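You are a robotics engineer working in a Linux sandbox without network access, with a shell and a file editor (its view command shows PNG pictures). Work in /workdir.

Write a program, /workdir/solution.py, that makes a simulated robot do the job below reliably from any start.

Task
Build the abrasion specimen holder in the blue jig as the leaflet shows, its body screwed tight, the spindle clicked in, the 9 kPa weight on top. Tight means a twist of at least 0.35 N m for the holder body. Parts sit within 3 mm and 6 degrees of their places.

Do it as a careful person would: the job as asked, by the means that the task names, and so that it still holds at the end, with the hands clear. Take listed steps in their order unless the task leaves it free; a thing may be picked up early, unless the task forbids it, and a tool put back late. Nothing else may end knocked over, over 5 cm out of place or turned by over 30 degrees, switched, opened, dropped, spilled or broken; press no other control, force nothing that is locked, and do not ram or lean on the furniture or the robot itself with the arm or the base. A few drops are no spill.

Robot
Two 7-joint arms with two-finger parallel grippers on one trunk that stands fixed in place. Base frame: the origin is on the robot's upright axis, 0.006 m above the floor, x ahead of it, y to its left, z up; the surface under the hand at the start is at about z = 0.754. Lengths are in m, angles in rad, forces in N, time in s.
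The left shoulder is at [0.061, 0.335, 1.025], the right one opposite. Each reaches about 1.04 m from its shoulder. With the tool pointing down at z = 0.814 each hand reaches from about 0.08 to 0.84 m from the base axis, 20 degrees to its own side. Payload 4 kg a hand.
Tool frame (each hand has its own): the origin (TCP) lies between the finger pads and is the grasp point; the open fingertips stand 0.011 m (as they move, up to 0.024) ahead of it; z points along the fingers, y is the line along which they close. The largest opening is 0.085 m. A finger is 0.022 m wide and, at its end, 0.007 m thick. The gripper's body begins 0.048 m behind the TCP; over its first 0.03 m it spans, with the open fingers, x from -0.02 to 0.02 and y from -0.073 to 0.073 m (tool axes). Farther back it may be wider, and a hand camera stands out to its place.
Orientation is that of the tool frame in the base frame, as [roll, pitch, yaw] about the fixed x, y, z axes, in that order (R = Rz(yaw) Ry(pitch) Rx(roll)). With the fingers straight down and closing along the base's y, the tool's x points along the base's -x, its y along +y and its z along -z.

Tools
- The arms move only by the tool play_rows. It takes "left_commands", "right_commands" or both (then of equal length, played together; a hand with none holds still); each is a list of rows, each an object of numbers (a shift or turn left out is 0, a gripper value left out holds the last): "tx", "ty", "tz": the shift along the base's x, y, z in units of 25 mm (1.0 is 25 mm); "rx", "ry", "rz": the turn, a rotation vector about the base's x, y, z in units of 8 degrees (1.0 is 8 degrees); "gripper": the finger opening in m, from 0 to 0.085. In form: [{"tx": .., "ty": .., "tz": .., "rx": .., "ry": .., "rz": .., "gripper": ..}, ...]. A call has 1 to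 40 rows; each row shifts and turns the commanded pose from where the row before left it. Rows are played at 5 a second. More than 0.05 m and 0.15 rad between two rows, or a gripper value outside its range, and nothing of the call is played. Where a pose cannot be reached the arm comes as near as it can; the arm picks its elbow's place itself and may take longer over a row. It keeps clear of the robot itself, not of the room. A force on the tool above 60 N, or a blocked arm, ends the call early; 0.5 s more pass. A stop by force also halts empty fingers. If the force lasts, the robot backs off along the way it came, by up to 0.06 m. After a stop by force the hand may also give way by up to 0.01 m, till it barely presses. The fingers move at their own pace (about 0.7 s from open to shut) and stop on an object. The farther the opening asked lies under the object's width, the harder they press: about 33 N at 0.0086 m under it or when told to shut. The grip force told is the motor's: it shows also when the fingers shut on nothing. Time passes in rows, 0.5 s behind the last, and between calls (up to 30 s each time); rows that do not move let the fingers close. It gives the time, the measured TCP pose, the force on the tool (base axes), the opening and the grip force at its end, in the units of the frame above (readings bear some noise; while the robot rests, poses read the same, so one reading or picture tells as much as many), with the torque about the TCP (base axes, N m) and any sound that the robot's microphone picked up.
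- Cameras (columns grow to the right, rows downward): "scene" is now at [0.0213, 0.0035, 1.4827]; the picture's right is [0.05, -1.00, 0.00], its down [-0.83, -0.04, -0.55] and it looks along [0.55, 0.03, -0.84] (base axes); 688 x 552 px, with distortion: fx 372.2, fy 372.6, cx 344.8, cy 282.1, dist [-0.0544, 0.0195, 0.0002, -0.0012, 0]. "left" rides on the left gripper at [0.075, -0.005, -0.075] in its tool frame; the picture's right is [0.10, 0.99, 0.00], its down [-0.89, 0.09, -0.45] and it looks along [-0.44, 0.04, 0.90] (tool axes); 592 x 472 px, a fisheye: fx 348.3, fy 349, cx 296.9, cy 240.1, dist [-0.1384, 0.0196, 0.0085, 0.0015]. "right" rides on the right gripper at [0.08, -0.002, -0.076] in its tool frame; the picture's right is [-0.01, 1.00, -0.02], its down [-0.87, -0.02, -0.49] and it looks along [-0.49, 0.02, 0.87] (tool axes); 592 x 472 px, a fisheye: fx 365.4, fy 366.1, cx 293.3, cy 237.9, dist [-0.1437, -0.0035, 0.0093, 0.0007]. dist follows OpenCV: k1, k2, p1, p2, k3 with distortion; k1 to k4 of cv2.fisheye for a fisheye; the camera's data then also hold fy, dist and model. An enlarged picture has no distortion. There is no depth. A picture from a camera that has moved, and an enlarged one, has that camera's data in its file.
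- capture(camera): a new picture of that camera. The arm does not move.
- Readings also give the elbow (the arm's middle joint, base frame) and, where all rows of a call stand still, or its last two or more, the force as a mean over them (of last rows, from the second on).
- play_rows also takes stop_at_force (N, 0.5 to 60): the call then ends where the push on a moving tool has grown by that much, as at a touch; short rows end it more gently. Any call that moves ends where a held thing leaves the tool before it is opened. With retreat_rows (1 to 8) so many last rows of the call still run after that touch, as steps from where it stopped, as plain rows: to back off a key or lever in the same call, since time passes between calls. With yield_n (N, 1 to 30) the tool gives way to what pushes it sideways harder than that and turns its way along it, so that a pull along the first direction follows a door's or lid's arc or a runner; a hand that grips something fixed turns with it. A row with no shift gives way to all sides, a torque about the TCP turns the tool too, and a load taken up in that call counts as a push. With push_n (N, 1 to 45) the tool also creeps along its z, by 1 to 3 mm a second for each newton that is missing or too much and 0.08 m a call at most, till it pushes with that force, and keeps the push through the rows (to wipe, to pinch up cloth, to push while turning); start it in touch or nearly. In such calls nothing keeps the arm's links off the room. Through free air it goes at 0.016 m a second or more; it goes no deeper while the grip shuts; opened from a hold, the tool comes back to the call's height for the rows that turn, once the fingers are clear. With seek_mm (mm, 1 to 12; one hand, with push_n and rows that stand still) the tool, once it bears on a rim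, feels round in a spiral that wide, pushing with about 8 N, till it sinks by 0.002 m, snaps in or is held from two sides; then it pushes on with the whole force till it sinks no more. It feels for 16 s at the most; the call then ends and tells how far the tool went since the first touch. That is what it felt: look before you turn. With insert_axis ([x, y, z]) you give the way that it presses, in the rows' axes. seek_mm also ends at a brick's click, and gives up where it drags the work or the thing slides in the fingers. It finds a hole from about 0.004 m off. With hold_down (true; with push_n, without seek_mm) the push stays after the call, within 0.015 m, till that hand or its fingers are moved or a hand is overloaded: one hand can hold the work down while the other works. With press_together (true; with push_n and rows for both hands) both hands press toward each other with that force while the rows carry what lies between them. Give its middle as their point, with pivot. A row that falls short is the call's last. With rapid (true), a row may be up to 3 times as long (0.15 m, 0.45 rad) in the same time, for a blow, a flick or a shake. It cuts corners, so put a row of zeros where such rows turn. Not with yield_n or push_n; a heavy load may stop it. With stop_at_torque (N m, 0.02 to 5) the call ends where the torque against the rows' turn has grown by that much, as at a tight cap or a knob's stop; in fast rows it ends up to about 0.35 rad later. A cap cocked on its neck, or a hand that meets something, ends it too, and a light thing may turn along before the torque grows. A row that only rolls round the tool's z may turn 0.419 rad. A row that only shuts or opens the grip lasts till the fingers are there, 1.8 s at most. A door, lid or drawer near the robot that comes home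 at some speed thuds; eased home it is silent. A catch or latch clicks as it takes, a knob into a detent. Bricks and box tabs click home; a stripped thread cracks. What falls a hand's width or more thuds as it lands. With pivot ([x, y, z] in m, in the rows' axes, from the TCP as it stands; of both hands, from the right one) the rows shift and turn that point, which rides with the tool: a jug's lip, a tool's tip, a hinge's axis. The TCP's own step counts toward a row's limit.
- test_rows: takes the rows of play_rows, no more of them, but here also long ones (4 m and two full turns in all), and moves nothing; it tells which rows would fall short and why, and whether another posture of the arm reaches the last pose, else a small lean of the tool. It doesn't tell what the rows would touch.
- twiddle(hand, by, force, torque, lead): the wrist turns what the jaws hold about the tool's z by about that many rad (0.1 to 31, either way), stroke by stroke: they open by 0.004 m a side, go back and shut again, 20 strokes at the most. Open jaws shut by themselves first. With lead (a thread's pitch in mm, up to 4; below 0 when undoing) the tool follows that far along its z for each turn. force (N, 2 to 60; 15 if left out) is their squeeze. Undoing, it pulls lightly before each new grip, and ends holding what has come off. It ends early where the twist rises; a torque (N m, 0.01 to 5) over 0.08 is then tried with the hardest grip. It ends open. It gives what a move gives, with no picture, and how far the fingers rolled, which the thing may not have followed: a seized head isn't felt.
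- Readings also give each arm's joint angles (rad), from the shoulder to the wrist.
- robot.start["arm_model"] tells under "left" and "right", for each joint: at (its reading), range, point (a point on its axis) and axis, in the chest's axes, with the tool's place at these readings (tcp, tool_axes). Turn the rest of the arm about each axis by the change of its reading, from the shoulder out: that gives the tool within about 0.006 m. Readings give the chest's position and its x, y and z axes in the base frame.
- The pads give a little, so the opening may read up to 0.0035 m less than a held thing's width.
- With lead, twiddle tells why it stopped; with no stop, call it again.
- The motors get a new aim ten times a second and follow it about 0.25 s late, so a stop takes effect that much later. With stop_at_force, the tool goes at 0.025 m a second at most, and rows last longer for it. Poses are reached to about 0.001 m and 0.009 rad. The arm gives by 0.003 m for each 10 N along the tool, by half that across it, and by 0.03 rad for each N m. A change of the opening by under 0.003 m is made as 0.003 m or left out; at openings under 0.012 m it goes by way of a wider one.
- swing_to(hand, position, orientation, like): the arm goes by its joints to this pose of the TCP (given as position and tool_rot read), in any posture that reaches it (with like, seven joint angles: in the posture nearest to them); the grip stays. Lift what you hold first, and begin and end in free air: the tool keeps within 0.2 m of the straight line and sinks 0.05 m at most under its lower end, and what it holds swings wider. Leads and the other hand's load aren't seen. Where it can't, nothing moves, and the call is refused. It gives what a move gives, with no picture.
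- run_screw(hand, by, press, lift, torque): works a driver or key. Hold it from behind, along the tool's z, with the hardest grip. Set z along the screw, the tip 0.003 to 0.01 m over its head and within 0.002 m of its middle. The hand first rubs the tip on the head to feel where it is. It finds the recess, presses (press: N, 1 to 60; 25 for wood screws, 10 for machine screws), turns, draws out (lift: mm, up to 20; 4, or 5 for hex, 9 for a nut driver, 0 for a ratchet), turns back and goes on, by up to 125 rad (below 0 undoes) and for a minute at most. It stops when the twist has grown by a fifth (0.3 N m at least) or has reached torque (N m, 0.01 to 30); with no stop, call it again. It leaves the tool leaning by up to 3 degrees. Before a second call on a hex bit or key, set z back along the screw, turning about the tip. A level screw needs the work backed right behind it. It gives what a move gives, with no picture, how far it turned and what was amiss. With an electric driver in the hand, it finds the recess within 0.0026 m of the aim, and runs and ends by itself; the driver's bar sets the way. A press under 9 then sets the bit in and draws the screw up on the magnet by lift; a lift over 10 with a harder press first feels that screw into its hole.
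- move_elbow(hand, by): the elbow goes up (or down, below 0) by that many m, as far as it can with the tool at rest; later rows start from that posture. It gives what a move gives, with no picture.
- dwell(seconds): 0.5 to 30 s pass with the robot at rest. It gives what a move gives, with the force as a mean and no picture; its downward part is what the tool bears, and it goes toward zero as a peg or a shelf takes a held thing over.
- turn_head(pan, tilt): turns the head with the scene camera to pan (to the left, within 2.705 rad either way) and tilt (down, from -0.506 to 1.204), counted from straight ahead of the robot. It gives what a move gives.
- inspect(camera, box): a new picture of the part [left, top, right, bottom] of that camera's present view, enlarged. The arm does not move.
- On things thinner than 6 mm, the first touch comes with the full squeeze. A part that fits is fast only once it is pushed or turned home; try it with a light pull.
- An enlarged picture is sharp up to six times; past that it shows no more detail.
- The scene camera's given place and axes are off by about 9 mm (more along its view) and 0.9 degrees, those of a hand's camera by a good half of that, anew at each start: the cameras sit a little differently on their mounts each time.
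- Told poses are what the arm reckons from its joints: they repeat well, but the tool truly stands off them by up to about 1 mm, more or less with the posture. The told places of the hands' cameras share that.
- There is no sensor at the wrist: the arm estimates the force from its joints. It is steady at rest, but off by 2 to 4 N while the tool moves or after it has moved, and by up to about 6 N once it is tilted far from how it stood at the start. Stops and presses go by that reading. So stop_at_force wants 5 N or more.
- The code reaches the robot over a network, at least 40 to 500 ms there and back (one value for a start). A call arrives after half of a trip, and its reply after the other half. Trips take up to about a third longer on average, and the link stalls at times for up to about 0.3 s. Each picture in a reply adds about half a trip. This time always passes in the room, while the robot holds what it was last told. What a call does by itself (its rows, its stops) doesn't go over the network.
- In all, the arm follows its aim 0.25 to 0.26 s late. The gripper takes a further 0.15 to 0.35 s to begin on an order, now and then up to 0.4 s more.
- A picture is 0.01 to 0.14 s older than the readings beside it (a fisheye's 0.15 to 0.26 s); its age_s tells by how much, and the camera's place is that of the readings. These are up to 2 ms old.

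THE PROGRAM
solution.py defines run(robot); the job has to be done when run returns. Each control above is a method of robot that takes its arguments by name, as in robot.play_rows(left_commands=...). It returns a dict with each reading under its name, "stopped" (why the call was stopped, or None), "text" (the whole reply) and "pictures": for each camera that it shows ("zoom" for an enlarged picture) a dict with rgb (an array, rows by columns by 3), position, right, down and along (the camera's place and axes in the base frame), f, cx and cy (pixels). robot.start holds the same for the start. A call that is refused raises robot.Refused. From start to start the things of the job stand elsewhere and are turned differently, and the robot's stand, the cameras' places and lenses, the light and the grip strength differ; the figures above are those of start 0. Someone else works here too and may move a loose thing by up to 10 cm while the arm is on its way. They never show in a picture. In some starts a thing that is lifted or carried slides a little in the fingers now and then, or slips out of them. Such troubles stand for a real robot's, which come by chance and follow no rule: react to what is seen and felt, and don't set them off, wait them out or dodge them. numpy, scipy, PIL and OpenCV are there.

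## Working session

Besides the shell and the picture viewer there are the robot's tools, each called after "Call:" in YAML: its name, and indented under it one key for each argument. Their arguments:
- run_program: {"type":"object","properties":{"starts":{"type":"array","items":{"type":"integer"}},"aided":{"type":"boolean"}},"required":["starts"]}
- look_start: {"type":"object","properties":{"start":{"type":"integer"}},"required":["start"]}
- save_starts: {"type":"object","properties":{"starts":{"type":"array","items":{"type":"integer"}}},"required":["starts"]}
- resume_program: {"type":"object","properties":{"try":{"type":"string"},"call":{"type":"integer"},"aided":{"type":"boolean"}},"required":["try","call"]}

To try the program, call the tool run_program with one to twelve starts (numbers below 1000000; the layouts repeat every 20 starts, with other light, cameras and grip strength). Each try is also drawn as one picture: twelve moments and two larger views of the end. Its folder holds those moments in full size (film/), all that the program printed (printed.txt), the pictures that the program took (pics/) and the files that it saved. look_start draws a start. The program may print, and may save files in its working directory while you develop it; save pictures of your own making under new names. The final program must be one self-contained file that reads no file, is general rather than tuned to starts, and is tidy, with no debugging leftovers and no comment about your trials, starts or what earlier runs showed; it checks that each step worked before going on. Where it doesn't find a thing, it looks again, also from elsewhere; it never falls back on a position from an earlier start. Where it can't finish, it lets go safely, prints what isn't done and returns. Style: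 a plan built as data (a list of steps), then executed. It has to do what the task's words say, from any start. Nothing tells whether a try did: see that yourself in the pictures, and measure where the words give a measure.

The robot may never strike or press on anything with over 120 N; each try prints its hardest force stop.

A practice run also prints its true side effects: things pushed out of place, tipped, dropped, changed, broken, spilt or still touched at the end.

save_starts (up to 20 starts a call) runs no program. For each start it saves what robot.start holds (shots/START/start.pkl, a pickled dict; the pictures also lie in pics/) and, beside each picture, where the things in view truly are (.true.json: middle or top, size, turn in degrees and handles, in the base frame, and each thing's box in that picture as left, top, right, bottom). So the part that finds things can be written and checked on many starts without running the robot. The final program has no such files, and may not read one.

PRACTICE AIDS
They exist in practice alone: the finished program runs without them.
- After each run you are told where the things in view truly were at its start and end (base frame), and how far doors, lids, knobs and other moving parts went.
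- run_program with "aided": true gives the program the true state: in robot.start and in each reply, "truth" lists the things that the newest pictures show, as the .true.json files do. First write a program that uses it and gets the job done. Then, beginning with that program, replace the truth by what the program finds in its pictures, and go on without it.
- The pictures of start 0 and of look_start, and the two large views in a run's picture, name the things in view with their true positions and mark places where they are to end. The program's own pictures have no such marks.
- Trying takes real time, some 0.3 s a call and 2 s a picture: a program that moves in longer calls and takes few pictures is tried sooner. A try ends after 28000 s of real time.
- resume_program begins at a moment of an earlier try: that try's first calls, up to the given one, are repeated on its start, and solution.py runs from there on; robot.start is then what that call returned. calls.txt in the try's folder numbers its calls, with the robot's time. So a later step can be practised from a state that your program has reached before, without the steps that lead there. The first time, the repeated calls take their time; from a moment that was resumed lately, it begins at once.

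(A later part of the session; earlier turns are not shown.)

View /workdir/tmp/m0.png

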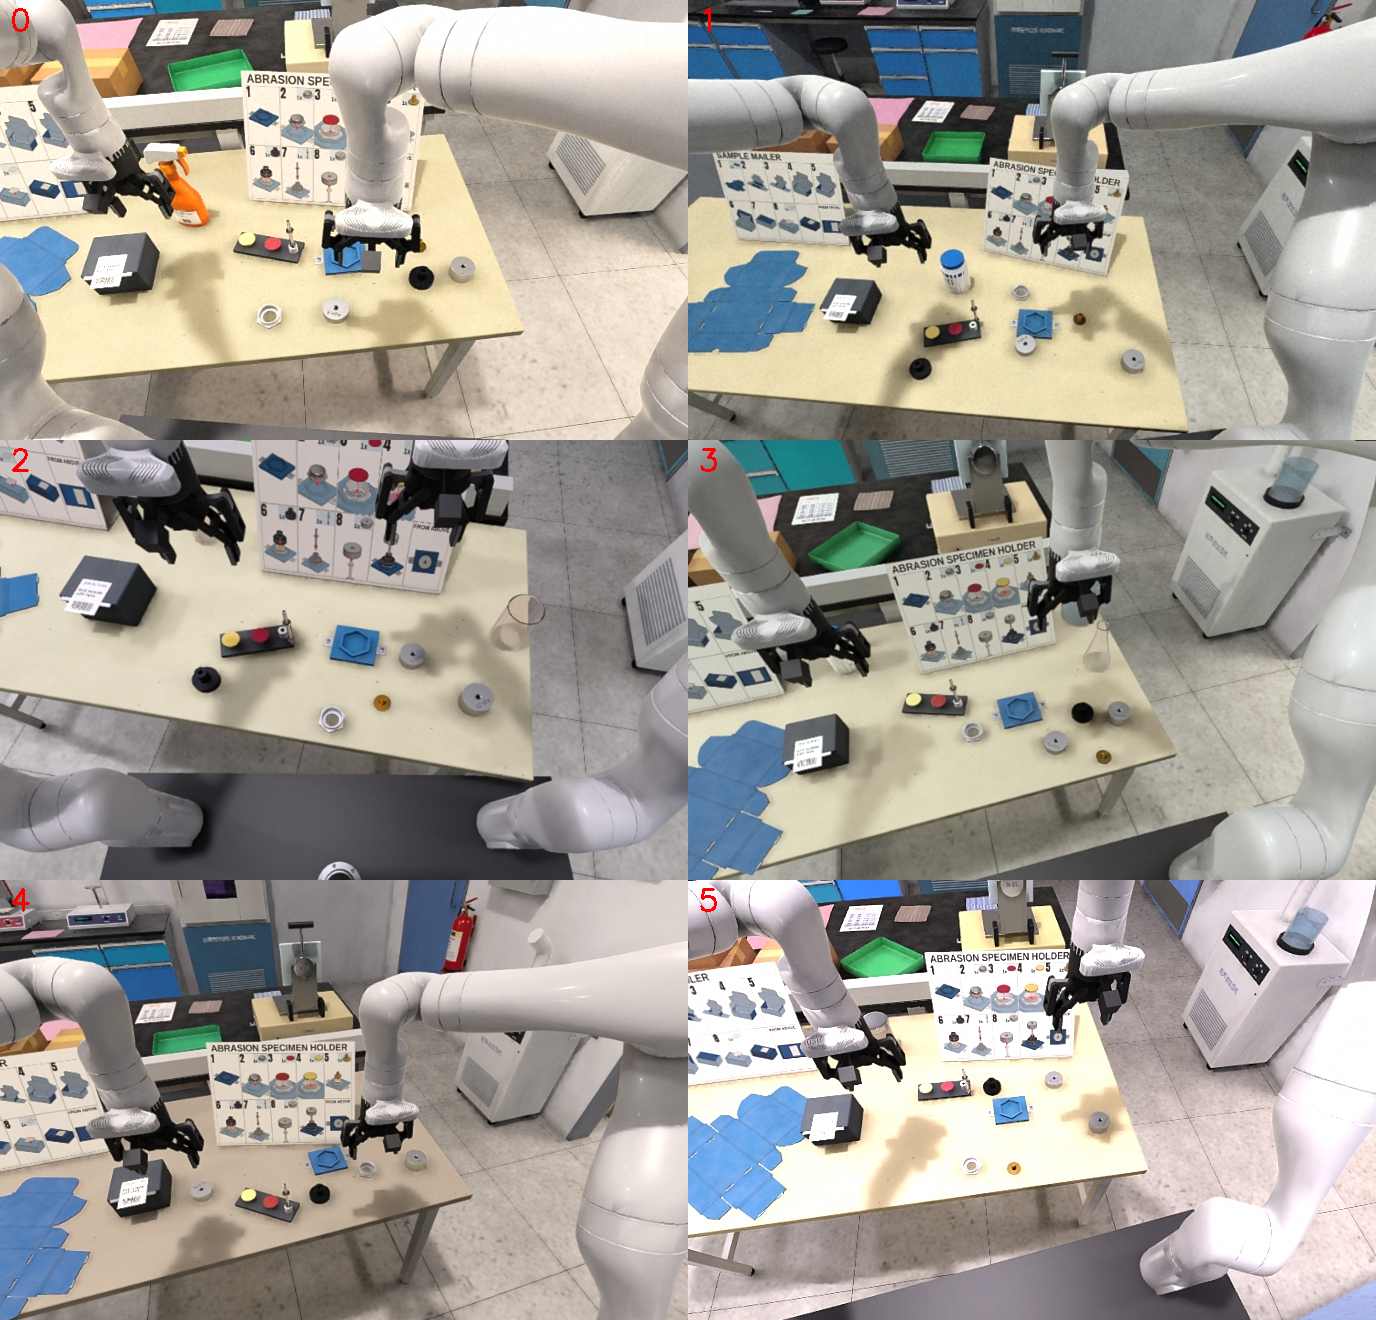

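View /workdir/tmp/m6.png

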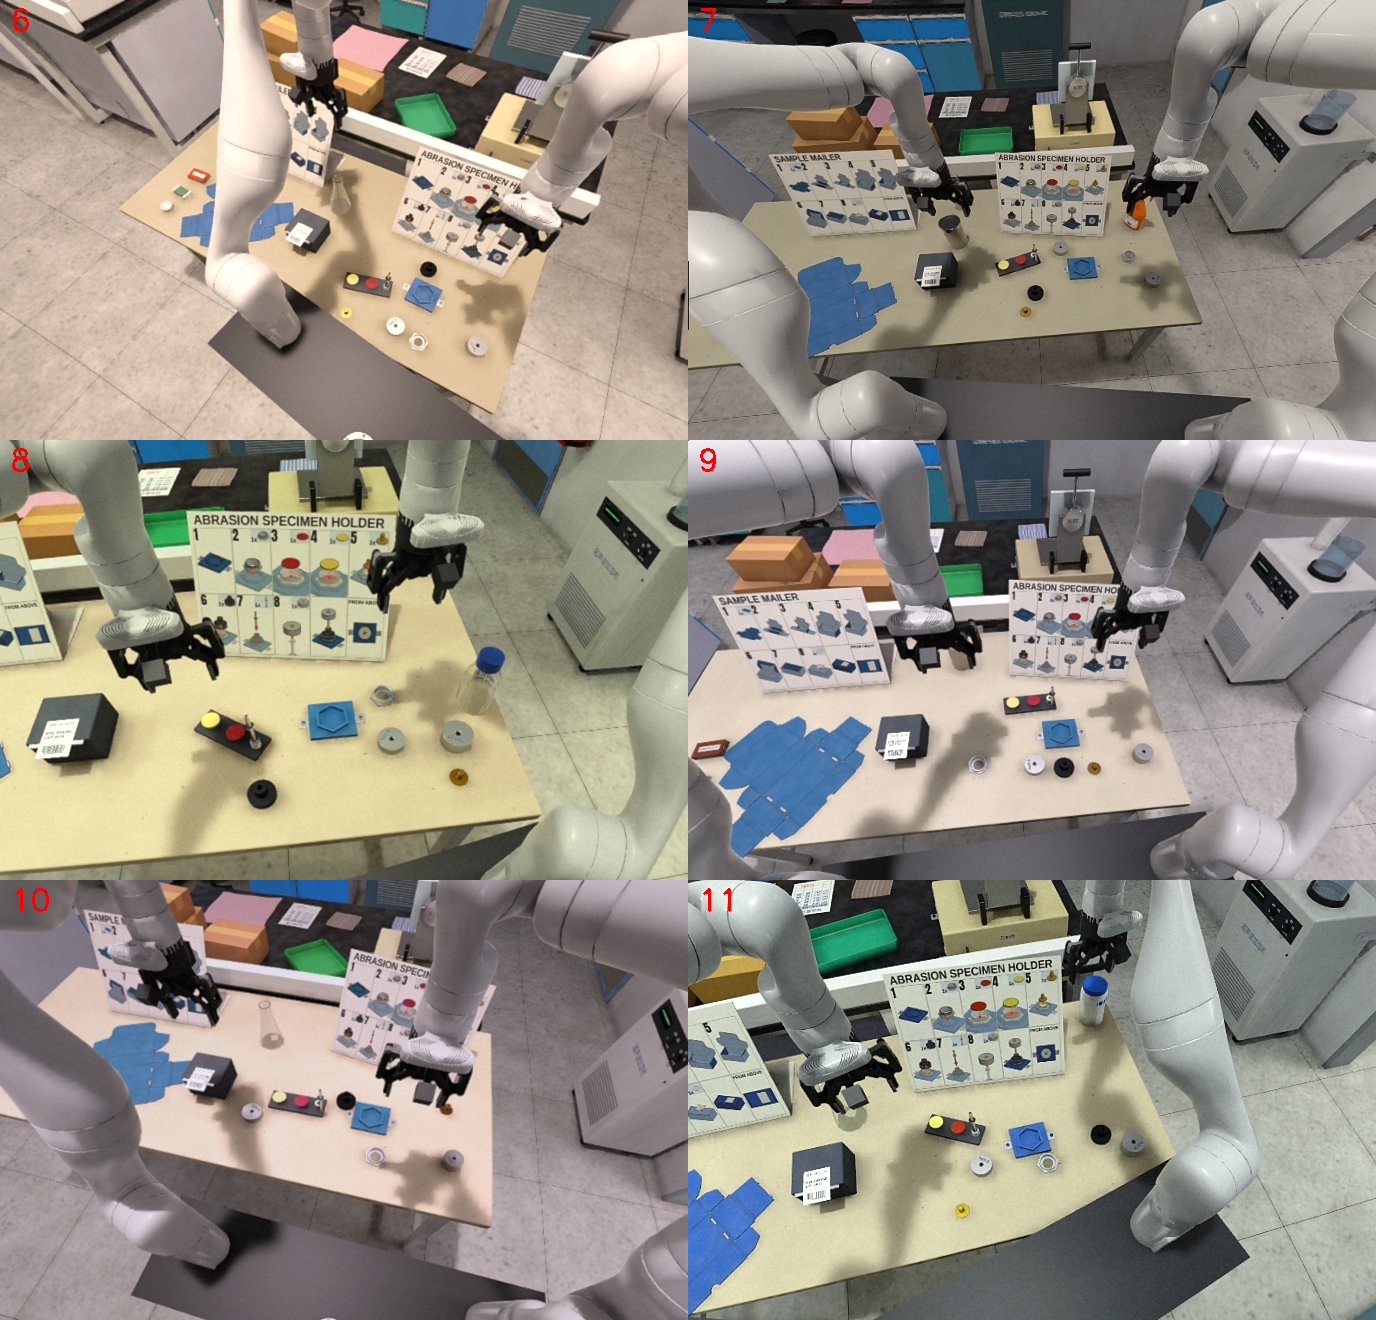

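```bash
cd /workdir; python3 -c "
import json,pickle
names=['clamp ring','cloth specimen','foam disc','brass insert','holder body','holder spindle','thin loading weight','thick loading weight','disc stand']
al={}
for s in range(20):
    T={}
    for c in ['scene','right','left']:
        for t in json.load(open(f'shots/{s}/pics/000_{c}.true.json'))['things']: T[t['name']]=t
    al[s]=T
    d=pickle.load(open(f'shots/{s}/start.pkl','rb'))
    print(s,d['left_position'],d['right_position'],d['head pan, tilt'],[n for n in T if n not in names])
for n in names:
    print(n)
    for s in range(20):
        t=al[s].get(n)
        if t: print('  ',s,*t['centre'],'|',*t['size'],'|',t['yaw'],t['tilt'],*t['foot_top_z'])
"
```

```text
0 [0.4771, 0.4066, 0.9964] [0.3757, -0.0161, 1.0147] [0.045, 0.99] ['label', 'small spray bottle', 'label feeder', 'blue mailer right lid wing']
1 [0.5077, 0.1939, 0.9829] [0.5187, -0.1606, 0.96] [-0.103, 0.894] ['reagent jar', 'label', 'leaflet', 'label feeder']
2 [0.4118, 0.2048, 1.1022] [0.4439, -0.1202, 1.115] [0.003, 1.201] ['leaflet', 'lab beaker', 'label', 'label feeder', 'lab bottle']
3 [0.4943, 0.2259, 1.0138] [0.5083, -0.1922, 1.0268] [-0.243, 1.011] ['label', 'label feeder', 'conical flask', 'blue mailer right lid wing', 'leaflet', 'reagent jar']
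4 [0.5027, 0.2081, 1.0383] [0.5071, -0.1957, 0.9951] [-0.204, 0.82] ['label', 'label feeder', 'blue mailer right inner wall']
5 [0.5193, 0.1607, 0.9703] [0.4838, -0.2485, 1.0571] [-0.257, 1.056] ['label', 'label feeder', 'blue mailer right lid wing', 'steel wash pot', 'blue mailer right back ear', 'leaflet', 'blue mailer right inner wall']
6 [0.5339, 0.5447, 0.9709] [0.4597, -0.0013, 0.9614] [0.642, 1.131] ['conical flask', 'leaflet', 'label', 'label feeder', 'blue mailer right inner wall', 'blue mailer right wall top', 'blue mailer right outer wall']
7 [0.5497, 0.3265, 0.964] [0.5114, -0.1827, 1.0249] [0.065, 1.0] ['label', 'steel wash pot', 'label feeder', 'small spray bottle', 'blue mailer right inner wall', 'leaflet', 'conical flask']
8 [0.4463, 0.1103, 1.0345] [0.4759, -0.2629, 1.075] [-0.278, 0.979] ['lab bottle', 'label', 'label feeder', 'leaflet']
9 [0.4464, 0.1103, 1.0493] [0.4774, -0.2601, 1.0283] [-0.12, 1.044] ['label', 'leaflet', 'label feeder', 'steel wash pot']
10 [0.4558, 0.4305, 1.0736] [0.3741, -0.0423, 1.0651] [0.244, 1.103] ['label', 'label feeder', 'blue mailer right inner wall', 'conical flask', 'blue mailer right front ear', 'blue mailer right wall top', 'blue mailer right outer wall']
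11 [0.457, 0.0521, 0.965] [0.5746, -0.4847, 0.9166] [-0.504, 1.103] ['reagent jar', 'label', 'leaflet', 'label feeder', 'conical flask', 'crease tester load arm']
12 [0.5531, 0.2957, 0.9856] [0.502, -0.2077, 0.9741] [-0.202, 0.883] ['reagent jar', 'label', 'label feeder', 'blue mailer right inner wall', 'water head tank', 'blue mailer right wall top', 'leaflet']
13 [0.4239, 0.1774, 1.0765] [0.4754, -0.2638, 1.089] [-0.035, 1.042] ['label', 'leaflet', 'label feeder']
14 [0.5355, 0.0965, 0.9479] [0.4994, -0.3876, 1.0415] [-0.531, 0.897] ['label', 'label feeder', 'leaflet', 'blue mailer right inner wall']
15 [0.4854, 0.2446, 0.9884] [0.4807, -0.2545, 1.0029] [0.089, 0.969] ['label', 'label feeder', 'conical flask']
16 [0.4886, 0.2389, 1.0468] [0.4207, -0.1857, 1.0673] [0.037, 0.822] ['conical flask', 'label', 'label feeder', 'blue mailer right lid wing', 'blue mailer right inner wall', 'blue mailer right back ear', 'blue mailer right wall top']
17 [0.5211, 0.1505, 0.9432] [0.5222, -0.2734, 1.0262] [-0.19, 0.979] ['label', 'label feeder', 'blue mailer right front ear', 'blue mailer right inner wall', 'leaflet', 'blue mailer right wall top']
18 [0.5142, 0.1775, 0.952] [0.553, -0.3051, 0.9132] [-0.243, 0.997] ['reagent jar', 'label', 'label feeder', 'leaflet', 'lab bottle', 'blue mailer right inner wall', 'blue mailer right wall top']
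19 [0.5318, 0.3867, 1.0625] [0.441, -0.1304, 1.0465] [0.101, 0.949] ['label', 'steel wash pot', 'label feeder']
clamp ring
   0 0.393 0.196 0.763 | 0.053 0.061 0.018 | -145.0 0 0.754 0.772
   1 0.603 -0.068 0.699 | 0.048 0.055 0.018 | -11.0 0 0.69 0.708
   2 0.257 0.02 0.835 | 0.05 0.058 0.019 | 139.0 0 0.825 0.844
   3 0.518 0.033 0.703 | 0.052 0.06 0.017 | -66.0 0 0.694 0.711
   4 0.652 -0.232 0.765 | 0.051 0.059 0.018 | 38.0 0 0.756 0.774
   5 0.412 0.021 0.73 | 0.047 0.054 0.016 | -14.0 0 0.722 0.738
   6 0.267 0.023 0.658 | 0.047 0.054 0.016 | 25.0 0 0.65 0.666
   7 0.636 -0.217 0.685 | 0.049 0.056 0.016 | -80.0 0 0.677 0.693
   8 0.503 -0.249 0.801 | 0.049 0.056 0.017 | 51.0 0 0.792 0.809
   9 0.375 0.104 0.726 | 0.051 0.059 0.016 | 39.0 0 0.718 0.734
   10 0.398 -0.009 0.768 | 0.052 0.06 0.017 | 168.0 0 0.76 0.777
   11 0.312 -0.231 0.671 | 0.045 0.052 0.016 | 45.0 0 0.663 0.679
   12 0.492 0.084 0.729 | 0.049 0.057 0.015 | -48.0 0 0.721 0.736
   13 0.313 -0.12 0.826 | 0.054 0.062 0.017 | -163.0 0 0.818 0.835
   14 0.447 -0.11 0.701 | 0.049 0.056 0.017 | 49.0 0 0.693 0.709
   15 0.639 -0.077 0.725 | 0.047 0.054 0.016 | -83.0 0 0.717 0.733
   16 0.461 0.168 0.777 | 0.05 0.058 0.02 | -139.0 0 0.767 0.787
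   17 0.447 -0.01 0.713 | 0.048 0.056 0.015 | 11.0 0 0.705 0.721
   18 0.384 -0.314 0.635 | 0.049 0.057 0.017 | -159.0 0 0.626 0.643
   19 0.743 0.183 0.737 | 0.053 0.062 0.019 | -80.0 0 0.728 0.747
cloth specimen
   0 0.583 0.218 0.78 | 0.04 0.04 0.002 | -99.0 0 0.779 0.781
   1 0.49 0.122 0.715 | 0.036 0.036 0.002 | -85.0 0 0.715 0.716
   2 0.447 0.183 0.852 | 0.038 0.038 0.002 | -79.0 0 0.851 0.853
   3 0.625 0.107 0.718 | 0.039 0.039 0.001 | -108.0 0 0.717 0.719
   4 0.575 0.051 0.781 | 0.039 0.039 0.002 | -120.0 0 0.78 0.782
   5 0.668 0.043 0.745 | 0.035 0.035 0.001 | -97.0 0 0.744 0.746
   6 0.333 0.234 0.673 | 0.036 0.036 0.001 | -67.0 0 0.672 0.674
   7 0.592 0.172 0.7 | 0.037 0.037 0.001 | -65.0 0 0.699 0.701
   8 0.481 0.074 0.816 | 0.037 0.037 0.001 | -133.0 0 0.815 0.817
   9 0.563 -0.078 0.74 | 0.039 0.039 0.001 | -90.0 0 0.74 0.741
   10 0.511 0.237 0.784 | 0.04 0.04 0.001 | -88.0 0 0.783 0.785
   11 0.495 -0.08 0.685 | 0.034 0.034 0.001 | -133.0 0 0.685 0.686
   12 0.689 0.102 0.743 | 0.037 0.037 0.001 | -79.0 0 0.742 0.743
   13 0.488 0.091 0.842 | 0.041 0.041 0.001 | -119.0 0 0.841 0.843
   14 0.621 -0.041 0.716 | 0.037 0.037 0.001 | -112.0 0 0.716 0.717
   15 0.527 0.193 0.739 | 0.036 0.036 0.001 | -113.0 0 0.738 0.74
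   16 0.623 0.084 0.795 | 0.038 0.038 0.002 | -106.0 0 0.794 0.796
   17 0.502 0.118 0.727 | 0.037 0.037 0.001 | -81.0 0 0.726 0.728
   18 0.547 0.029 0.65 | 0.037 0.037 0.001 | -91.0 0 0.649 0.651
   19 0.561 0.132 0.755 | 0.041 0.041 0.002 | -84.0 0 0.754 0.756
foam disc
   0 0.594 0.284 0.781 | 0.04 0.04 0.003 | -99.0 0 0.779 0.782
   1 0.485 0.183 0.716 | 0.036 0.036 0.003 | -85.0 0 0.715 0.718
   2 0.434 0.245 0.853 | 0.038 0.038 0.003 | -79.0 0 0.851 0.854
   3 0.645 0.17 0.719 | 0.039 0.039 0.003 | -108.0 0 0.717 0.72
   4 0.608 0.108 0.782 | 0.039 0.039 0.003 | -120.0 0 0.78 0.783
   5 0.676 0.102 0.746 | 0.035 0.035 0.003 | -97.0 0 0.744 0.747
   6 0.309 0.289 0.674 | 0.036 0.036 0.003 | -67.0 0 0.672 0.675
   7 0.565 0.228 0.701 | 0.037 0.037 0.003 | -65.0 0 0.699 0.702
   8 0.524 0.12 0.817 | 0.037 0.037 0.003 | -133.0 0 0.815 0.818
   9 0.563 -0.013 0.741 | 0.039 0.039 0.003 | -90.0 0 0.74 0.742
   10 0.508 0.303 0.784 | 0.04 0.04 0.003 | -88.0 0 0.783 0.786
   11 0.535 -0.038 0.686 | 0.034 0.034 0.003 | -133.0 0 0.685 0.687
   12 0.677 0.163 0.743 | 0.037 0.037 0.003 | -79.0 0 0.742 0.745
   13 0.521 0.151 0.843 | 0.041 0.041 0.003 | -119.0 0 0.841 0.844
   14 0.644 0.017 0.717 | 0.037 0.037 0.003 | -112.0 0 0.716 0.719
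   15 0.551 0.248 0.74 | 0.036 0.036 0.003 | -113.0 0 0.738 0.741
   16 0.64 0.146 0.796 | 0.038 0.038 0.003 | -106.0 0 0.794 0.797
   17 0.493 0.179 0.728 | 0.037 0.037 0.003 | -81.0 0 0.726 0.729
   18 0.548 0.092 0.651 | 0.037 0.037 0.003 | -91.0 0 0.65 0.652
   19 0.554 0.2 0.756 | 0.041 0.041 0.003 | -84.0 0 0.754 0.757
brass insert
   0 0.613 -0.146 0.768 | 0.04 0.04 0.027 | -34.0 0 0.754 0.781
   1 0.494 -0.222 0.703 | 0.036 0.036 0.027 | -42.0 0 0.69 0.717
   2 0.297 -0.084 0.839 | 0.037 0.037 0.028 | -25.0 0 0.825 0.853
   3 0.368 -0.268 0.707 | 0.039 0.039 0.025 | -12.0 0 0.694 0.719
   4 0.787 -0.342 0.769 | 0.039 0.039 0.026 | -71.0 0 0.756 0.782
   5 0.379 -0.082 0.734 | 0.035 0.035 0.024 | 108.0 0 0.722 0.746
   6 0.215 0.244 0.662 | 0.035 0.035 0.024 | -118.0 0 0.65 0.674
   7 0.398 0.134 0.689 | 0.037 0.037 0.024 | 81.0 0 0.677 0.701
   8 0.275 -0.328 0.805 | 0.037 0.037 0.025 | -91.0 0 0.792 0.817
   9 0.321 -0.218 0.73 | 0.038 0.038 0.023 | 78.0 0 0.718 0.742
   10 0.609 -0.184 0.773 | 0.039 0.039 0.025 | -96.0 0 0.76 0.785
   11 0.304 -0.002 0.675 | 0.034 0.034 0.024 | 50.0 0 0.663 0.686
   12 0.423 -0.07 0.732 | 0.037 0.037 0.023 | -24.0 0 0.721 0.744
   13 0.38 -0.146 0.83 | 0.04 0.04 0.025 | -176.0 0 0.818 0.843
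   14 0.399 -0.25 0.705 | 0.037 0.037 0.025 | -73.0 0 0.693 0.718
   15 0.425 0.127 0.729 | 0.035 0.035 0.023 | 0.0 0 0.717 0.74
   16 0.445 0.078 0.782 | 0.038 0.038 0.029 | 111.0 0 0.767 0.796
   17 0.633 -0.077 0.717 | 0.036 0.036 0.023 | 71.0 0 0.705 0.728
   18 0.295 -0.094 0.639 | 0.037 0.037 0.025 | 171.0 0 0.626 0.651
   19 0.451 0.161 0.742 | 0.04 0.04 0.028 | 20.0 0 0.728 0.756
holder body
   0 0.513 -0.147 0.775 | 0.059 0.058 0.04 | -165.0 0 0.754 0.795
   1 0.392 0.211 0.71 | 0.054 0.052 0.04 | 109.0 0 0.69 0.73
   2 0.344 0.289 0.846 | 0.056 0.054 0.042 | -141.0 0 0.825 0.867
   3 0.503 -0.258 0.713 | 0.058 0.057 0.038 | 96.0 0 0.694 0.732
   4 0.588 -0.081 0.776 | 0.057 0.056 0.039 | -41.0 0 0.756 0.796
   5 0.646 -0.081 0.74 | 0.052 0.051 0.036 | -16.0 0 0.722 0.758
   6 0.487 0.119 0.668 | 0.052 0.051 0.036 | 167.0 0 0.65 0.686
   7 0.467 0.108 0.695 | 0.055 0.053 0.037 | -43.0 0 0.677 0.714
   8 0.34 0.044 0.811 | 0.055 0.053 0.038 | 18.0 0 0.792 0.83
   9 0.333 -0.133 0.736 | 0.057 0.056 0.035 | 48.0 0 0.718 0.753
   10 0.557 0.112 0.779 | 0.058 0.057 0.037 | -2.0 0 0.76 0.797
   11 0.314 -0.383 0.681 | 0.05 0.049 0.036 | 174.0 0 0.663 0.698
   12 0.687 -0.052 0.738 | 0.055 0.054 0.034 | -148.0 0 0.721 0.755
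   13 0.435 -0.275 0.837 | 0.06 0.058 0.038 | -50.0 0 0.818 0.856
   14 0.391 -0.369 0.711 | 0.055 0.053 0.037 | -141.0 0 0.693 0.73
   15 0.644 0.037 0.734 | 0.053 0.051 0.035 | 90.0 0 0.717 0.752
   16 0.516 -0.14 0.789 | 0.056 0.055 0.044 | -35.0 0 0.767 0.811
   17 0.612 -0.249 0.722 | 0.054 0.053 0.034 | 152.0 0 0.705 0.739
   18 0.395 -0.074 0.645 | 0.055 0.054 0.038 | 106.0 0 0.626 0.664
   19 0.415 0.001 0.749 | 0.06 0.058 0.042 | -116.0 0 0.728 0.77
holder spindle
   0 0.575 0.165 0.824 | 0.019 0.019 0.104 | -99.0 0 0.772 0.876
   1 0.51 0.064 0.755 | 0.017 0.017 0.105 | -109.0 0 0.702 0.807
   2 0.437 0.114 0.892 | 0.018 0.018 0.108 | 10.0 0 0.838 0.946
   3 0.609 0.057 0.76 | 0.019 0.019 0.098 | -108.0 0 0.711 0.809
   4 0.549 0.007 0.824 | 0.018 0.018 0.102 | -114.0 0 0.773 0.875
   5 0.64 -0.012 0.78 | 0.017 0.017 0.094 | -80.0 0 0.733 0.827
   6 0.351 0.191 0.713 | 0.017 0.017 0.094 | -46.0 0 0.666 0.76
   7 0.595 0.118 0.736 | 0.018 0.018 0.095 | -28.0 0 0.688 0.783
   8 0.448 0.038 0.857 | 0.018 0.018 0.097 | -133.0 0 0.808 0.906
   9 0.544 -0.131 0.774 | 0.018 0.018 0.091 | -74.0 0 0.729 0.82
   10 0.497 0.173 0.82 | 0.019 0.019 0.097 | -29.0 0 0.772 0.868
   11 0.465 -0.113 0.724 | 0.016 0.016 0.092 | -133.0 0 0.678 0.77
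   12 0.699 0.053 0.78 | 0.018 0.018 0.089 | -79.0 0 0.736 0.824
   13 0.462 0.044 0.884 | 0.019 0.019 0.099 | -119.0 0 0.834 0.933
   14 0.603 -0.087 0.757 | 0.018 0.018 0.096 | -112.0 0 0.709 0.805
   15 0.509 0.149 0.777 | 0.017 0.017 0.09 | -113.0 0 0.732 0.823
   16 0.595 0.048 0.837 | 0.018 0.018 0.113 | 82.0 0 0.78 0.894
   17 0.51 0.07 0.764 | 0.017 0.017 0.088 | -81.0 0 0.72 0.808
   18 0.53 -0.031 0.687 | 0.018 0.018 0.097 | -94.0 0 0.638 0.735
   19 0.567 0.079 0.801 | 0.019 0.019 0.11 | -84.0 0 0.746 0.856
thin loading weight
   0 0.414 0.048 0.765 | 0.059 0.058 0.022 | -100.0 0 0.754 0.776
   1 0.427 -0.06 0.701 | 0.054 0.052 0.022 | 118.0 0 0.69 0.711
   2 0.407 -0.152 0.837 | 0.056 0.054 0.022 | -60.0 0 0.825 0.848
   3 0.432 -0.163 0.704 | 0.058 0.057 0.02 | -125.0 0 0.694 0.715
   4 0.656 0.237 0.767 | 0.057 0.056 0.021 | 119.0 0 0.756 0.777
   5 0.626 -0.262 0.732 | 0.052 0.051 0.02 | -102.0 0 0.722 0.742
   6 0.263 0.101 0.66 | 0.052 0.051 0.02 | 162.0 0 0.65 0.67
   7 0.659 0.032 0.687 | 0.055 0.053 0.02 | 93.0 0 0.677 0.697
   8 0.385 -0.227 0.802 | 0.055 0.053 0.02 | 133.0 0 0.792 0.812
   9 0.35 -0.052 0.728 | 0.057 0.056 0.019 | -177.0 0 0.718 0.737
   10 0.442 0.364 0.77 | 0.058 0.057 0.02 | 66.0 0 0.76 0.78
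   11 0.379 -0.088 0.672 | 0.05 0.049 0.019 | 36.0 0 0.663 0.682
   12 0.468 -0.147 0.73 | 0.055 0.054 0.018 | 2.0 0 0.721 0.739
   13 0.353 -0.025 0.828 | 0.06 0.058 0.021 | 107.0 0 0.818 0.838
   14 0.514 -0.4 0.703 | 0.055 0.053 0.02 | 172.0 0 0.693 0.713
   15 0.613 -0.251 0.726 | 0.053 0.051 0.019 | 19.0 0 0.717 0.736
   16 0.583 -0.198 0.779 | 0.056 0.055 0.024 | 132.0 0 0.767 0.791
   17 0.393 -0.269 0.715 | 0.054 0.053 0.018 | -179.0 0 0.705 0.724
   18 0.417 0.066 0.637 | 0.055 0.054 0.02 | 115.0 0 0.626 0.647
   19 0.503 -0.008 0.739 | 0.06 0.058 0.023 | -14.0 0 0.728 0.751
thick loading weight
   0 0.537 -0.243 0.77 | 0.057 0.056 0.031 | -66.0 0 0.754 0.786
   1 0.35 -0.326 0.705 | 0.055 0.053 0.03 | -70.0 0 0.69 0.72
   2 0.301 -0.278 0.842 | 0.064 0.062 0.033 | -60.0 0 0.825 0.858
   3 0.471 -0.345 0.71 | 0.059 0.057 0.033 | -115.0 0 0.694 0.727
   4 0.654 -0.383 0.772 | 0.062 0.061 0.032 | -106.0 0 0.756 0.788
   5 0.448 -0.335 0.737 | 0.054 0.052 0.029 | -44.0 0 0.722 0.751
   6 0.348 -0.116 0.664 | 0.056 0.054 0.027 | -128.0 0 0.65 0.677
   7 0.533 -0.285 0.691 | 0.05 0.049 0.029 | -22.0 0 0.677 0.706
   8 0.355 -0.356 0.807 | 0.063 0.061 0.03 | -132.0 0 0.792 0.823
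   9 0.342 -0.361 0.733 | 0.052 0.051 0.03 | -129.0 0 0.718 0.748
   10 0.433 -0.211 0.776 | 0.052 0.05 0.032 | -148.0 0 0.76 0.792
   11 0.251 -0.431 0.679 | 0.055 0.054 0.032 | -76.0 0 0.663 0.695
   12 0.476 -0.248 0.735 | 0.052 0.05 0.028 | -91.0 0 0.721 0.749
   13 0.359 -0.383 0.833 | 0.056 0.055 0.032 | -152.0 0 0.818 0.849
   14 0.403 -0.465 0.708 | 0.05 0.049 0.031 | -136.0 0 0.693 0.724
   15 0.518 -0.293 0.732 | 0.058 0.057 0.03 | -57.0 0 0.717 0.747
   16 0.573 -0.319 0.784 | 0.057 0.055 0.034 | -128.0 0 0.767 0.801
   17 0.476 -0.261 0.719 | 0.054 0.053 0.027 | -137.0 0 0.705 0.733
   18 0.323 -0.345 0.64 | 0.05 0.048 0.028 | -56.0 0 0.626 0.654
   19 0.454 -0.303 0.744 | 0.062 0.06 0.033 | -113.0 0 0.728 0.761
disc stand
   0 0.585 0.23 0.77 | 0.169 0.063 0.031 | -99.0 0 0.754 0.785
   1 0.489 0.133 0.705 | 0.154 0.058 0.031 | -85.0 0 0.69 0.721
   2 0.444 0.194 0.842 | 0.159 0.06 0.032 | -79.0 0 0.825 0.858
   3 0.629 0.119 0.709 | 0.166 0.062 0.029 | -108.0 0 0.694 0.723
   4 0.581 0.062 0.771 | 0.164 0.062 0.03 | -120.0 0 0.756 0.786
   5 0.67 0.054 0.736 | 0.149 0.056 0.028 | -97.0 0 0.722 0.75
   7 0.587 0.182 0.691 | 0.156 0.059 0.028 | -65.0 0 0.677 0.705
   8 0.489 0.082 0.807 | 0.156 0.059 0.029 | -133.0 0 0.792 0.821
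   9 0.563 -0.066 0.732 | 0.163 0.061 0.027 | -90.0 0 0.718 0.745
   10 0.51 0.249 0.774 | 0.167 0.062 0.029 | -88.0 0 0.76 0.789
   11 0.503 -0.072 0.676 | 0.144 0.054 0.027 | -133.0 0 0.663 0.69
   12 0.687 0.113 0.734 | 0.157 0.059 0.026 | -79.0 0 0.721 0.747
   13 0.494 0.102 0.832 | 0.171 0.064 0.029 | -119.0 0 0.818 0.847
   14 0.625 -0.031 0.707 | 0.156 0.059 0.029 | -112.0 0 0.693 0.721
   15 0.532 0.203 0.73 | 0.15 0.056 0.027 | -113.0 0 0.717 0.744
   16 0.626 0.095 0.784 | 0.161 0.06 0.034 | -106.0 0 0.767 0.801
   17 0.5 0.13 0.719 | 0.155 0.058 0.026 | -81.0 0 0.705 0.732
   18 0.547 0.041 0.641 | 0.158 0.059 0.029 | -91.0 0 0.626 0.655
   19 0.56 0.145 0.744 | 0.171 0.064 0.033 | -84.0 0 0.728 0.76
```

```bash
cd /workdir; mkdir -p dev; cat > dev/base0.py <<'EOF'
import numpy as np, cv2, pickle
from scipy.spatial.transform import Rotation as Rot

def down(yaw=0.0, pitch=0.0):
    return Rot.from_euler('z', yaw).as_matrix() @ np.diag([-1.,1,-1]) @ Rot.from_euler('y', pitch).as_matrix()

class B:
    def __init__(s, robot):
        s.r=robot; s.st=dict(robot.start); s.n=0
    def call(s,name,**k):
        o=getattr(s.r,name)(**k)
        s.st.update(o)
        return o
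    def pose(s,h):
        return np.array(s.st[h+'_position']), Rot.from_euler('xyz',s.st[h+'_tool_rot']).as_matrix()
    def move(s,h,p=None,R=None,g=None,step=0.04,**k):
        p0,R0=s.pose(h)
        p=p0 if p is None else np.array(p,float); R=R0 if R is None else R
        d=p-p0; w=Rot.from_matrix(R@R0.T).as_rotvec()
        n=int(max(1,np.ceil(np.linalg.norm(d)/step),np.ceil(np.linalg.norm(w)/0.13)))
        row=dict(zip(['tx','ty','tz','rx','ry','rz'],map(float,np.r_[d/n/0.025,np.degrees(w)/n/8])))
        if g is not None: row['gripper']=g
        return s.call('play_rows',**{h+'_commands':[row]*n},**k)
    def save(s,name,pic):
        cv2.imwrite(name+'.png',pic['rgb'][...,::-1])
        pickle.dump((pic,{k:v for k,v in s.st.items() if k!='pictures'}),open(name+'.pkl','wb'))

def project(c,P):
    P=np.atleast_2d(P)-c['position']
    x,y,z=P@c['right'],P@c['down'],P@c['along']
    m=c.get('model'); k=c.get('dist')
    if m=='fisheye':
        r=np.hypot(x,y)+1e-12; t=np.arctan2(r,z)
        d=t*(1+k[0]*t**2+k[1]*t**4+k[2]*t**6+k[3]*t**8)/r
        a,b=x*d,y*d
    else:
        a,b=x/z,y/z
        if k is not None:
            r2=a*a+b*b; d=1+k[0]*r2+k[1]*r2**2+k[4]*r2**3
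            a,b=a*d+2*k[2]*a*b+k[3]*(r2+2*a*a), b*d+k[2]*(r2+2*b*b)+2*k[3]*a*b
    return np.c_[c['f']*a+c['cx'],c.get('fy',c['f'])*b+c['cy']]
EOF
cat dev/base0.py > solution.py; cat >> solution.py <<'EOF'
def run(robot):
    b=B(robot)
    T={t['name']:t for t in robot.start['truth']}
    print(T)
    o=b.move('right',[0.35,-0.42,1.08])
    print(o['text']); print(o.keys(), o['pictures'].keys())
    o=b.move('left',[0.40,0.42,1.08])
    o=b.call('capture',camera='scene'); b.save('sc',o['pictures']['scene']); print(o['text'])
    for i,box in enumerate([[180,65,410,230],[185,90,315,160],[280,90,410,160],[185,150,315,222],[280,150,410,222]]):
        o=b.call('inspect',camera='scene',box=box); b.save('leaf%d'%i,o['pictures']['zoom'])
    print(o['text']); print({k:(v if k!='rgb' else v.shape) for k,v in o['pictures']['zoom'].items()})
    L=np.array(T['leaflet']['centre'])
    o=b.move('right',[L[0]-0.17,L[1],L[2]+0.10],down(0,-1.45)); print(o['text'])
    o=b.call('capture',camera='right'); b.save('rl',o['pictures']['right'])
EOF
python3 - <<'EOF'
import json
print([t for t in json.load(open('/workdir/shots/8/pics/000_scene.true.json'))['things'] if t['name']=='leaflet'])
exec(open('/workdir/dev/base0.py').read())
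print(down(0,-1.45))
EOF
```

```text
[{'name': 'leaflet', 'centre': [0.762, -0.114, 0.93], 'size': [0.436, 0.2, 0.275], 'yaw': -109.0, 'tilt': 0, 'foot_top_z': [0.792, 1.067], 'box': [184, 69, 397, 222]}]
[[-0.12050277  0.          0.99271299]
 [ 0.          1.          0.        ]
 [-0.99271299  0.         -0.12050277]]
```

```bash
cd /workdir; cat dev/base0.py > solution.py; cat >> solution.py <<'EOF'
def run(robot):
    b=B(robot)
    T={t['name']:t for t in robot.start['truth']}
    o=b.move('right',[0.35,-0.42,1.08])
    print(o['text']); print(o.keys(), o['pictures'].keys())
    o=b.move('left',[0.40,0.52,1.08])
    o=b.call('capture',camera='scene'); b.save('sc',o['pictures']['scene']); print(o['text'])
    for i,box in enumerate([[180,65,410,230],[185,90,305,160],[280,90,400,160],[185,150,305,222],[280,150,400,222]]):
        o=b.call('inspect',camera='scene',box=box); b.save('leaf%d'%i,o['pictures']['zoom'])
    print(o['text']); print({k:(v if k!='rgb' else v.shape) for k,v in o['pictures']['zoom'].items()})
    T['jig']={'centre':[0.46,-0.13,0.80]}
    for n in ['jig','clamp ring','thin loading weight','thick loading weight','brass insert','holder body','disc stand']:
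        c=np.array(T[n]['centre'])
        o=b.move('right',[c[0]-0.01,c[1],0.792+0.15],down(0))
        o=b.call('capture',camera='right'); pic=o['pictures']['right']; b.save(n.replace(' ','_')+'_w',pic)
        u=project(pic,c)[0]; h=75 if n not in('disc stand','jig') else 130
        o=b.call('inspect',camera='right',box=[int(u[0]-h),int(u[1]-h),int(u[0]+h),int(u[1]+h)]); b.save(n.replace(' ','_')+'_z',o['pictures']['zoom'])
        print({k:(v if k!='rgb' else v.shape) for k,v in o['pictures']['zoom'].items()})
EOF
```

```text
(no output)
```

Call:
run_program:
  starts: [8]
  aided: true

```text
start 8: the program ran to its end; ended at 25 s after 29 calls; force stops 0; side effects: none; picture: runs/002_start8/film.png
truly, at the start (base frame, m): clamp ring middle [0.503, -0.249, 0.801], turned 51.0 degrees; cloth specimen middle [0.481, 0.074, 0.816], turned -133.0 degrees; foam disc middle [0.524, 0.12, 0.817], turned -133.0 degrees; brass insert middle [0.275, -0.328, 0.805], turned -91.0 degrees; thin loading weight middle [0.385, -0.227, 0.802], turned 133.0 degrees; holder body middle [0.34, 0.044, 0.811], turned 18.0 degrees; holder spindle middle [0.448, 0.038, 0.857], turned -133.0 degrees; disc stand middle [0.489, 0.082, 0.807], turned -133.0 degrees; lab bottle middle [0.438, -0.436, 0.866], turned 33.0 degrees; thick loading weight middle [0.355, -0.356, 0.807], turned -132.0 degrees; label middle [0.52, 0.395, 0.87], turned -99.0 degrees; label feeder middle [0.564, 0.388, 0.831], turned -99.0 degrees; leaflet middle [0.762, -0.114, 0.93], turned -109.0 degrees
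truly, at the end (base frame, m): clamp ring middle [0.503, -0.249, 0.801], turned 51.0 degrees; cloth specimen middle [0.481, 0.074, 0.816], turned -133.0 degrees; foam disc middle [0.524, 0.12, 0.817], turned -133.0 degrees; brass insert middle [0.275, -0.328, 0.805], turned -91.0 degrees; thin loading weight middle [0.385, -0.227, 0.802], turned 133.0 degrees; holder body middle [0.34, 0.044, 0.811], turned 18.0 degrees; holder spindle middle [0.448, 0.038, 0.857], turned -133.0 degrees; disc stand middle [0.489, 0.082, 0.807], turned -133.0 degrees; label middle [0.52, 0.395, 0.87], turned -99.0 degrees; blue mailer right front ear middle [0.449, 0.618, 0.794], turned to -0.0 degrees (shut 90.0, open 0.0); label feeder middle [0.564, 0.388, 0.831], turned -99.0 degrees; blue mailer right inner wall middle [0.558, 0.582, 0.794], turned to 0.0 degrees (shut 90.0, open 0.0); blue mailer right wall top middle [0.544, 0.613, 0.794], turned to 0.0 degrees (shut 90.0, open 0.0); blue mailer right outer wall middle [0.53, 0.644, 0.794], turned to -0.0 degrees (shut 90.0, open 0.0); leaflet middle [0.762, -0.114, 0.93], turned -109.0 degrees; blue mailer front wall middle [0.399, 0.725, 0.794], turned to 0.0 degrees (shut 90.0, open 0.0)
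truly, parts that move: blue mailer right front ear turns from 90 (shut) to 0 (open) degrees: -0 at the start, -0 to -0 on the way, -0 at the end; blue mailer right inner wall turns from 90 (shut) to 0 (open) degrees: 0 at the start, 0 to 0 on the way, 0 at the end; blue mailer right wall top turns from 90 (shut) to 0 (open) degrees: 0 at the start, 0 to 0 on the way, 0 at the end; blue mailer right outer wall turns from 90 (shut) to 0 (open) degrees: -0 at the start, -0 to -0 on the way, -0 at the end; blue mailer front wall turns from 90 (shut) to 0 (open) degrees: 0 at the start, 0 to 0 on the way, 0 at the end
_torque', 'left_grip_width', 'left_grasp_force', 'left_joint angles', 'left_elbow', 'right_position', 'right_tool_rot', 'right_contact_force', 'right_ft_torque', 'right_grip_width', 'right_grasp_force', 'right_joint angles', 'right_elbow', "right joints allow a turn about the tool's z of", 'chest position', 'chest axes', 'head pan, tilt', 'truth', 'pictures']) dict_keys([])
taken
5.70 times; it has an f, cx and cy of its own
{'position': array([ 0.0191, -0.0214,  1.4835]), 'right': array([-0.2743, -0.9616,  0.    ]), 'down': array([-0.7981,  0.2277, -0.5579]), 'along': array([ 0.5365, -0.1531, -0.8299]), 'f': 2238.1, 'cx': 357.2, 'cy': 819.3, 'age_s': 0.03, 'rgb': (548, 688, 3)}
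{'position': array([ 0.3754, -0.1317,  1.0203]), 'right': array([ 0.0736,  0.9966, -0.0355]), 'down': array([ 0.8743, -0.0474,  0.4829]), 'along': array([ 0.4797, -0.0665, -0.8749]), 'f': 557.5, 'cx': 236.9, 'cy': 414.3, 'age_s': 0.179, 'rgb': (592, 592, 3)}
{'position': array([ 0.4173, -0.2483,  1.0203]), 'right': array([ 0.0732,  0.9966, -0.0359]), 'down': array([ 0.8743, -0.0468,  0.4832]), 'along': array([ 0.4799, -0.0668, -0.8748]), 'f': 1146.3, 'cx': 220.0, 'cy': 470.0, 'age_s': 0.178, 'rgb': (592, 592, 3)}
{'position': array([ 0.2987, -0.228 ,  1.021 ]), 'right': array([ 0.0723,  0.9967, -0.0355]), 'down': array([ 0.8768, -0.0465,  0.4787]), 'along': array([ 0.4755, -0.0657, -0.8772]), 'f': 1148.2, 'cx': 211.7, 'cy': 458.2, 'age_s': 0.191, 'rgb': (592, 592, 3)}
{'position': array([ 0.2698, -0.356 ,  1.0211]), 'right': array([ 0.0728,  0.9967, -0.0348]), 'down': array([ 0.8776, -0.0474,  0.4771]), 'along': array([ 0.4739, -0.0652, -0.8782]), 'f': 1151.3, 'cx': 220.0, 'cy': 454.2, 'age_s': 0.195, 'rgb': (592, 592, 3)}
{'position': array([ 0.1895, -0.3285,  1.0203]), 'right': array([ 0.0711,  0.9967, -0.0378]), 'down': array([ 0.8764, -0.0442,  0.4796]), 'along': array([ 0.4764, -0.0672, -0.8766]), 'f': 1148.2, 'cx': 211.7, 'cy': 458.2, 'age_s': 0.176, 'rgb': (592, 592, 3)}
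{'position': array([0.2553, 0.0433, 1.0207]), 'right': array([ 0.0687,  0.9968, -0.0397]), 'down': array([ 0.8758, -0.0411,  0.4809]), 'along': array([ 0.4778, -0.0679, -0.8759]), 'f': 1149.2, 'cx': 211.9, 'cy': 453.9, 'age_s': 0.168, 'rgb': (592, 592, 3)}
{'position': array([0.4023, 0.0811, 1.02  ]), 'right': array([ 0.0684,  0.9968, -0.0395]), 'down': array([ 0.8756, -0.041 ,  0.4814]), 'along': array([ 0.4783, -0.0675, -0.8756]), 'f': 566.3, 'cx': 237.1, 'cy': 396.6, 'age_s': 0.177, 'rgb': (592, 592, 3)}
```

```bash
cd /workdir; ls runs/002_start8 runs/002_start8/*/ | head -80; cat runs/002_start8/printed.txt | head -40 | cut -c1-300; cat runs/002_start8/calls.txt | head -5 | cut -c1-300
```

```text
runs/002_start8:
brass_insert_w.pkl
brass_insert_w.png
brass_insert_z.pkl
brass_insert_z.png
calls.txt
clamp_ring_w.pkl
clamp_ring_w.png
clamp_ring_z.pkl
clamp_ring_z.png
disc_stand_w.pkl
disc_stand_w.png
disc_stand_z.pkl
disc_stand_z.png
film
film.png
holder_body_w.pkl
holder_body_w.png
holder_body_z.pkl
holder_body_z.png
jig_w.pkl
jig_w.png
jig_z.pkl
jig_z.png
leaf0.pkl
leaf0.png
leaf1.pkl
leaf1.png
leaf2.pkl
leaf2.png
leaf3.pkl
leaf3.png
leaf4.pkl
leaf4.png
pics
printed.txt
sc.pkl
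sc.png
solution.py
thick_loading_weight_w.pkl
thick_loading_weight_w.png
thick_loading_weight_z.pkl
thick_loading_weight_z.png
thin_loading_weight_w.pkl
thin_loading_weight_w.png
thin_loading_weight_z.pkl
thin_loading_weight_z.png

runs/002_start8/film/:
00_0s.png
01_6s.png
02_6s.png
03_6s.png
04_6s.png
05_13s.png
06_13s.png
07_18s.png
08_18s.png
09_24s.png
10_24s.png
11_25s.png

runs/002_start8/pics/:
000_left.json
000_left.png
000_right.json
000_right.png
000_scene.json
000_scene.png
004_scene.json
004_scene.png
005_zoom.json
005_zoom.png
006_zoom.json
006_zoom.png
007_zoom.json
007_zoom.png
008_zoom.json
008_zoom.png
009_zoom.json
t: 1.9
left_position: [0.4462, 0.1102, 1.0344]
left_tool_rot: [3.141, 0.0, 3.14]
left_contact_force: [-0.3, -0.3, -0.3]
left_ft_torque: [0.02, -0.13, -0.08]
left_grip_width: 0.0852
left_grasp_force: 0.1
left_joint angles: [0.136, 0.394, -0.559, 1.468, 0.209, 1.34, 2.435]
left_elbow: [0.218, 0.3149, 1.415]
right_position: [0.3497, -0.4207, 1.0793]
right_tool_rot: [3.14, 0.002, 3.14]
right_contact_force: [0.4, 0.4, -0.4]
right_ft_torque: [-0.05, -0.04, 0.03]
right_grip_width: 0.0852
right_grasp_force: 0.1
right_joint angles: [-1.499, 0.565, -1.859, 1.742, 0.539, 1.574, 2.733]
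right_elbow: [0.0621, -0.5511, 1.3831]
right joints allow a turn about the tool's z of: [6.283, -0.873]
chest position: [0.0002, -0.0, 1.0244]
chest axes: [[1.0, -0.0001, 0.0], [0.0001, 1.0, 0.0], [0.0, 0.0, 1.0]]
head pan, tilt: [-0.278, 0.979]
dict_keys(['stopped', 'text', 't', 'left_position', 'left_tool_rot', 'left_contact_force', 'left_ft_torque', 'left_grip_width', 'left_grasp_force', 'left_joint angles', 'left_elbow', 'right_position', 'right_tool_rot', 'right_contact_force', 'right_ft_torque', 'right_grip_width', 'right_grasp_force'
taken
5.70 times; it has an f, cx and cy of its own
{'position': array([ 0.0191, -0.0214,  1.4835]), 'right': array([-0.2743, -0.9616,  0.    ]), 'down': array([-0.7981,  0.2277, -0.5579]), 'along': array([ 0.5365, -0.1531, -0.8299]), 'f': 2238.1, 'cx': 357.2, 'cy': 819.3, 'age_s': 0.03, 'rgb': (548, 688, 3)}
{'position': array([ 0.3754, -0.1317,  1.0203]), 'right': array([ 0.0736,  0.9966, -0.0355]), 'down': array([ 0.8743, -0.0474,  0.4829]), 'along': array([ 0.4797, -0.0665, -0.8749]), 'f': 557.5, 'cx': 236.9, 'cy': 414.3, 'age_s': 0.179, 'rgb': (592, 592, 3)}
{'position': array([ 0.4173, -0.2483,  1.0203]), 'right': array([ 0.0732,  0.9966, -0.0359]), 'down': array([ 0.8743, -0.0468,  0.4832]), 'along': array([ 0.4799, -0.0668, -0.8748]), 'f': 1146.3, 'cx': 220.0, 'cy': 470.0, 'age_s': 0.178, 'rgb': (592, 592, 3)}
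{'position': array([ 0.2987, -0.228 ,  1.021 ]), 'right': array([ 0.0723,  0.9967, -0.0355]), 'down': array([ 0.8768, -0.0465,  0.4787]), 'along': array([ 0.4755, -0.0657, -0.8772]), 'f': 1148.2, 'cx': 211.7, 'cy': 458.2, 'age_s': 0.191, 'rgb': (592, 592, 3)}
{'position': array([ 0.2698, -0.356 ,  1.0211]), 'right': array([ 0.0728,  0.9967, -0.0348]), 'down': array([ 0.8776, -0.0474,  0.4771]), 'along': array([ 0.4739, -0.0652, -0.8782]), 'f': 1151.3, 'cx': 220.0, 'cy': 454.2, 'age_s': 0.195, 'rgb': (592, 592, 3)}
{'position': array([ 0.1895, -0.3285,  1.0203]), 'right': array([ 0.0711,  0.9967, -0.0378]), 'down': array([ 0.8764, -0.0442,  0.4796]), 'along': array([ 0.4764, -0.0672, -0.8766]), 'f': 1148.2, 'cx': 211.7, 'cy': 458.2, 'age_s': 0.176, 'rgb': (592, 592, 3)}
{'position': array([0.2553, 0.0433, 1.0207]), 'right': array([ 0.0687,  0.9968, -0.0397]), 'down': array([ 0.8758, -0.0411,  0.4809]), 'along': array([ 0.4778, -0.0679, -0.8759]), 'f': 1149.2, 'cx': 211.9, 'cy': 453.9, 'age_s': 0.168, 'rgb': (592, 592, 3)}
{'position': array([0.4023, 0.0811, 1.02  ]), 'right': array([ 0.0684,  0.9968, -0.0395]), 'down': array([ 0.8756, -0.041 ,  0.4814]), 'along': array([ 0.4783, -0.0675, -0.8756]), 'f': 566.3, 'cx': 237.1, 'cy': 396.6, 'age_s': 0.177, 'rgb': (592, 592, 3)}
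1 1.9 s play_rows
2 6.0 s play_rows
3 6.1 s capture
4 6.3 s inspect
5 6.5 s inspect
```

```bash
cd /workdir; cat > dev/mont.py <<'EOF'
import sys, cv2, numpy as np
def mont(ims, cols, out, w=None, labels=None):
    ims=[cv2.imread(i) if isinstance(i,str) else i for i in ims]
    if w: ims=[cv2.resize(i,(w,int(i.shape[0]*w/i.shape[1])),interpolation=cv2.INTER_AREA if w<i.shape[1] else cv2.INTER_CUBIC) for i in ims]
    H=max(i.shape[0] for i in ims); W=max(i.shape[1] for i in ims)
    rows=(len(ims)+cols-1)//cols
    M=np.zeros((rows*H,cols*W,3),np.uint8)
    for k,i in enumerate(ims):
        i=np.ascontiguousarray(i)
        if labels: cv2.putText(i,str(labels[k]),(4,14),0,0.45,(0,0,255),1,cv2.LINE_AA)
        M[k//cols*H:k//cols*H+i.shape[0],k%cols*W:k%cols*W+i.shape[1]]=i
    cv2.imwrite(out,M)
if __name__=='__main__':
    mont(sys.argv[4:],int(sys.argv[2]),sys.argv[1],int(sys.argv[3]) or None)
EOF
R=runs/002_start8; python3 dev/mont.py tmp/a.png 2 0 $R/leaf[1-4].png; python3 dev/mont.py tmp/b.png 3 480 $R/*_z.png $R/jig_w.png $R/disc_stand_w.png
```

```text
(no output)
```

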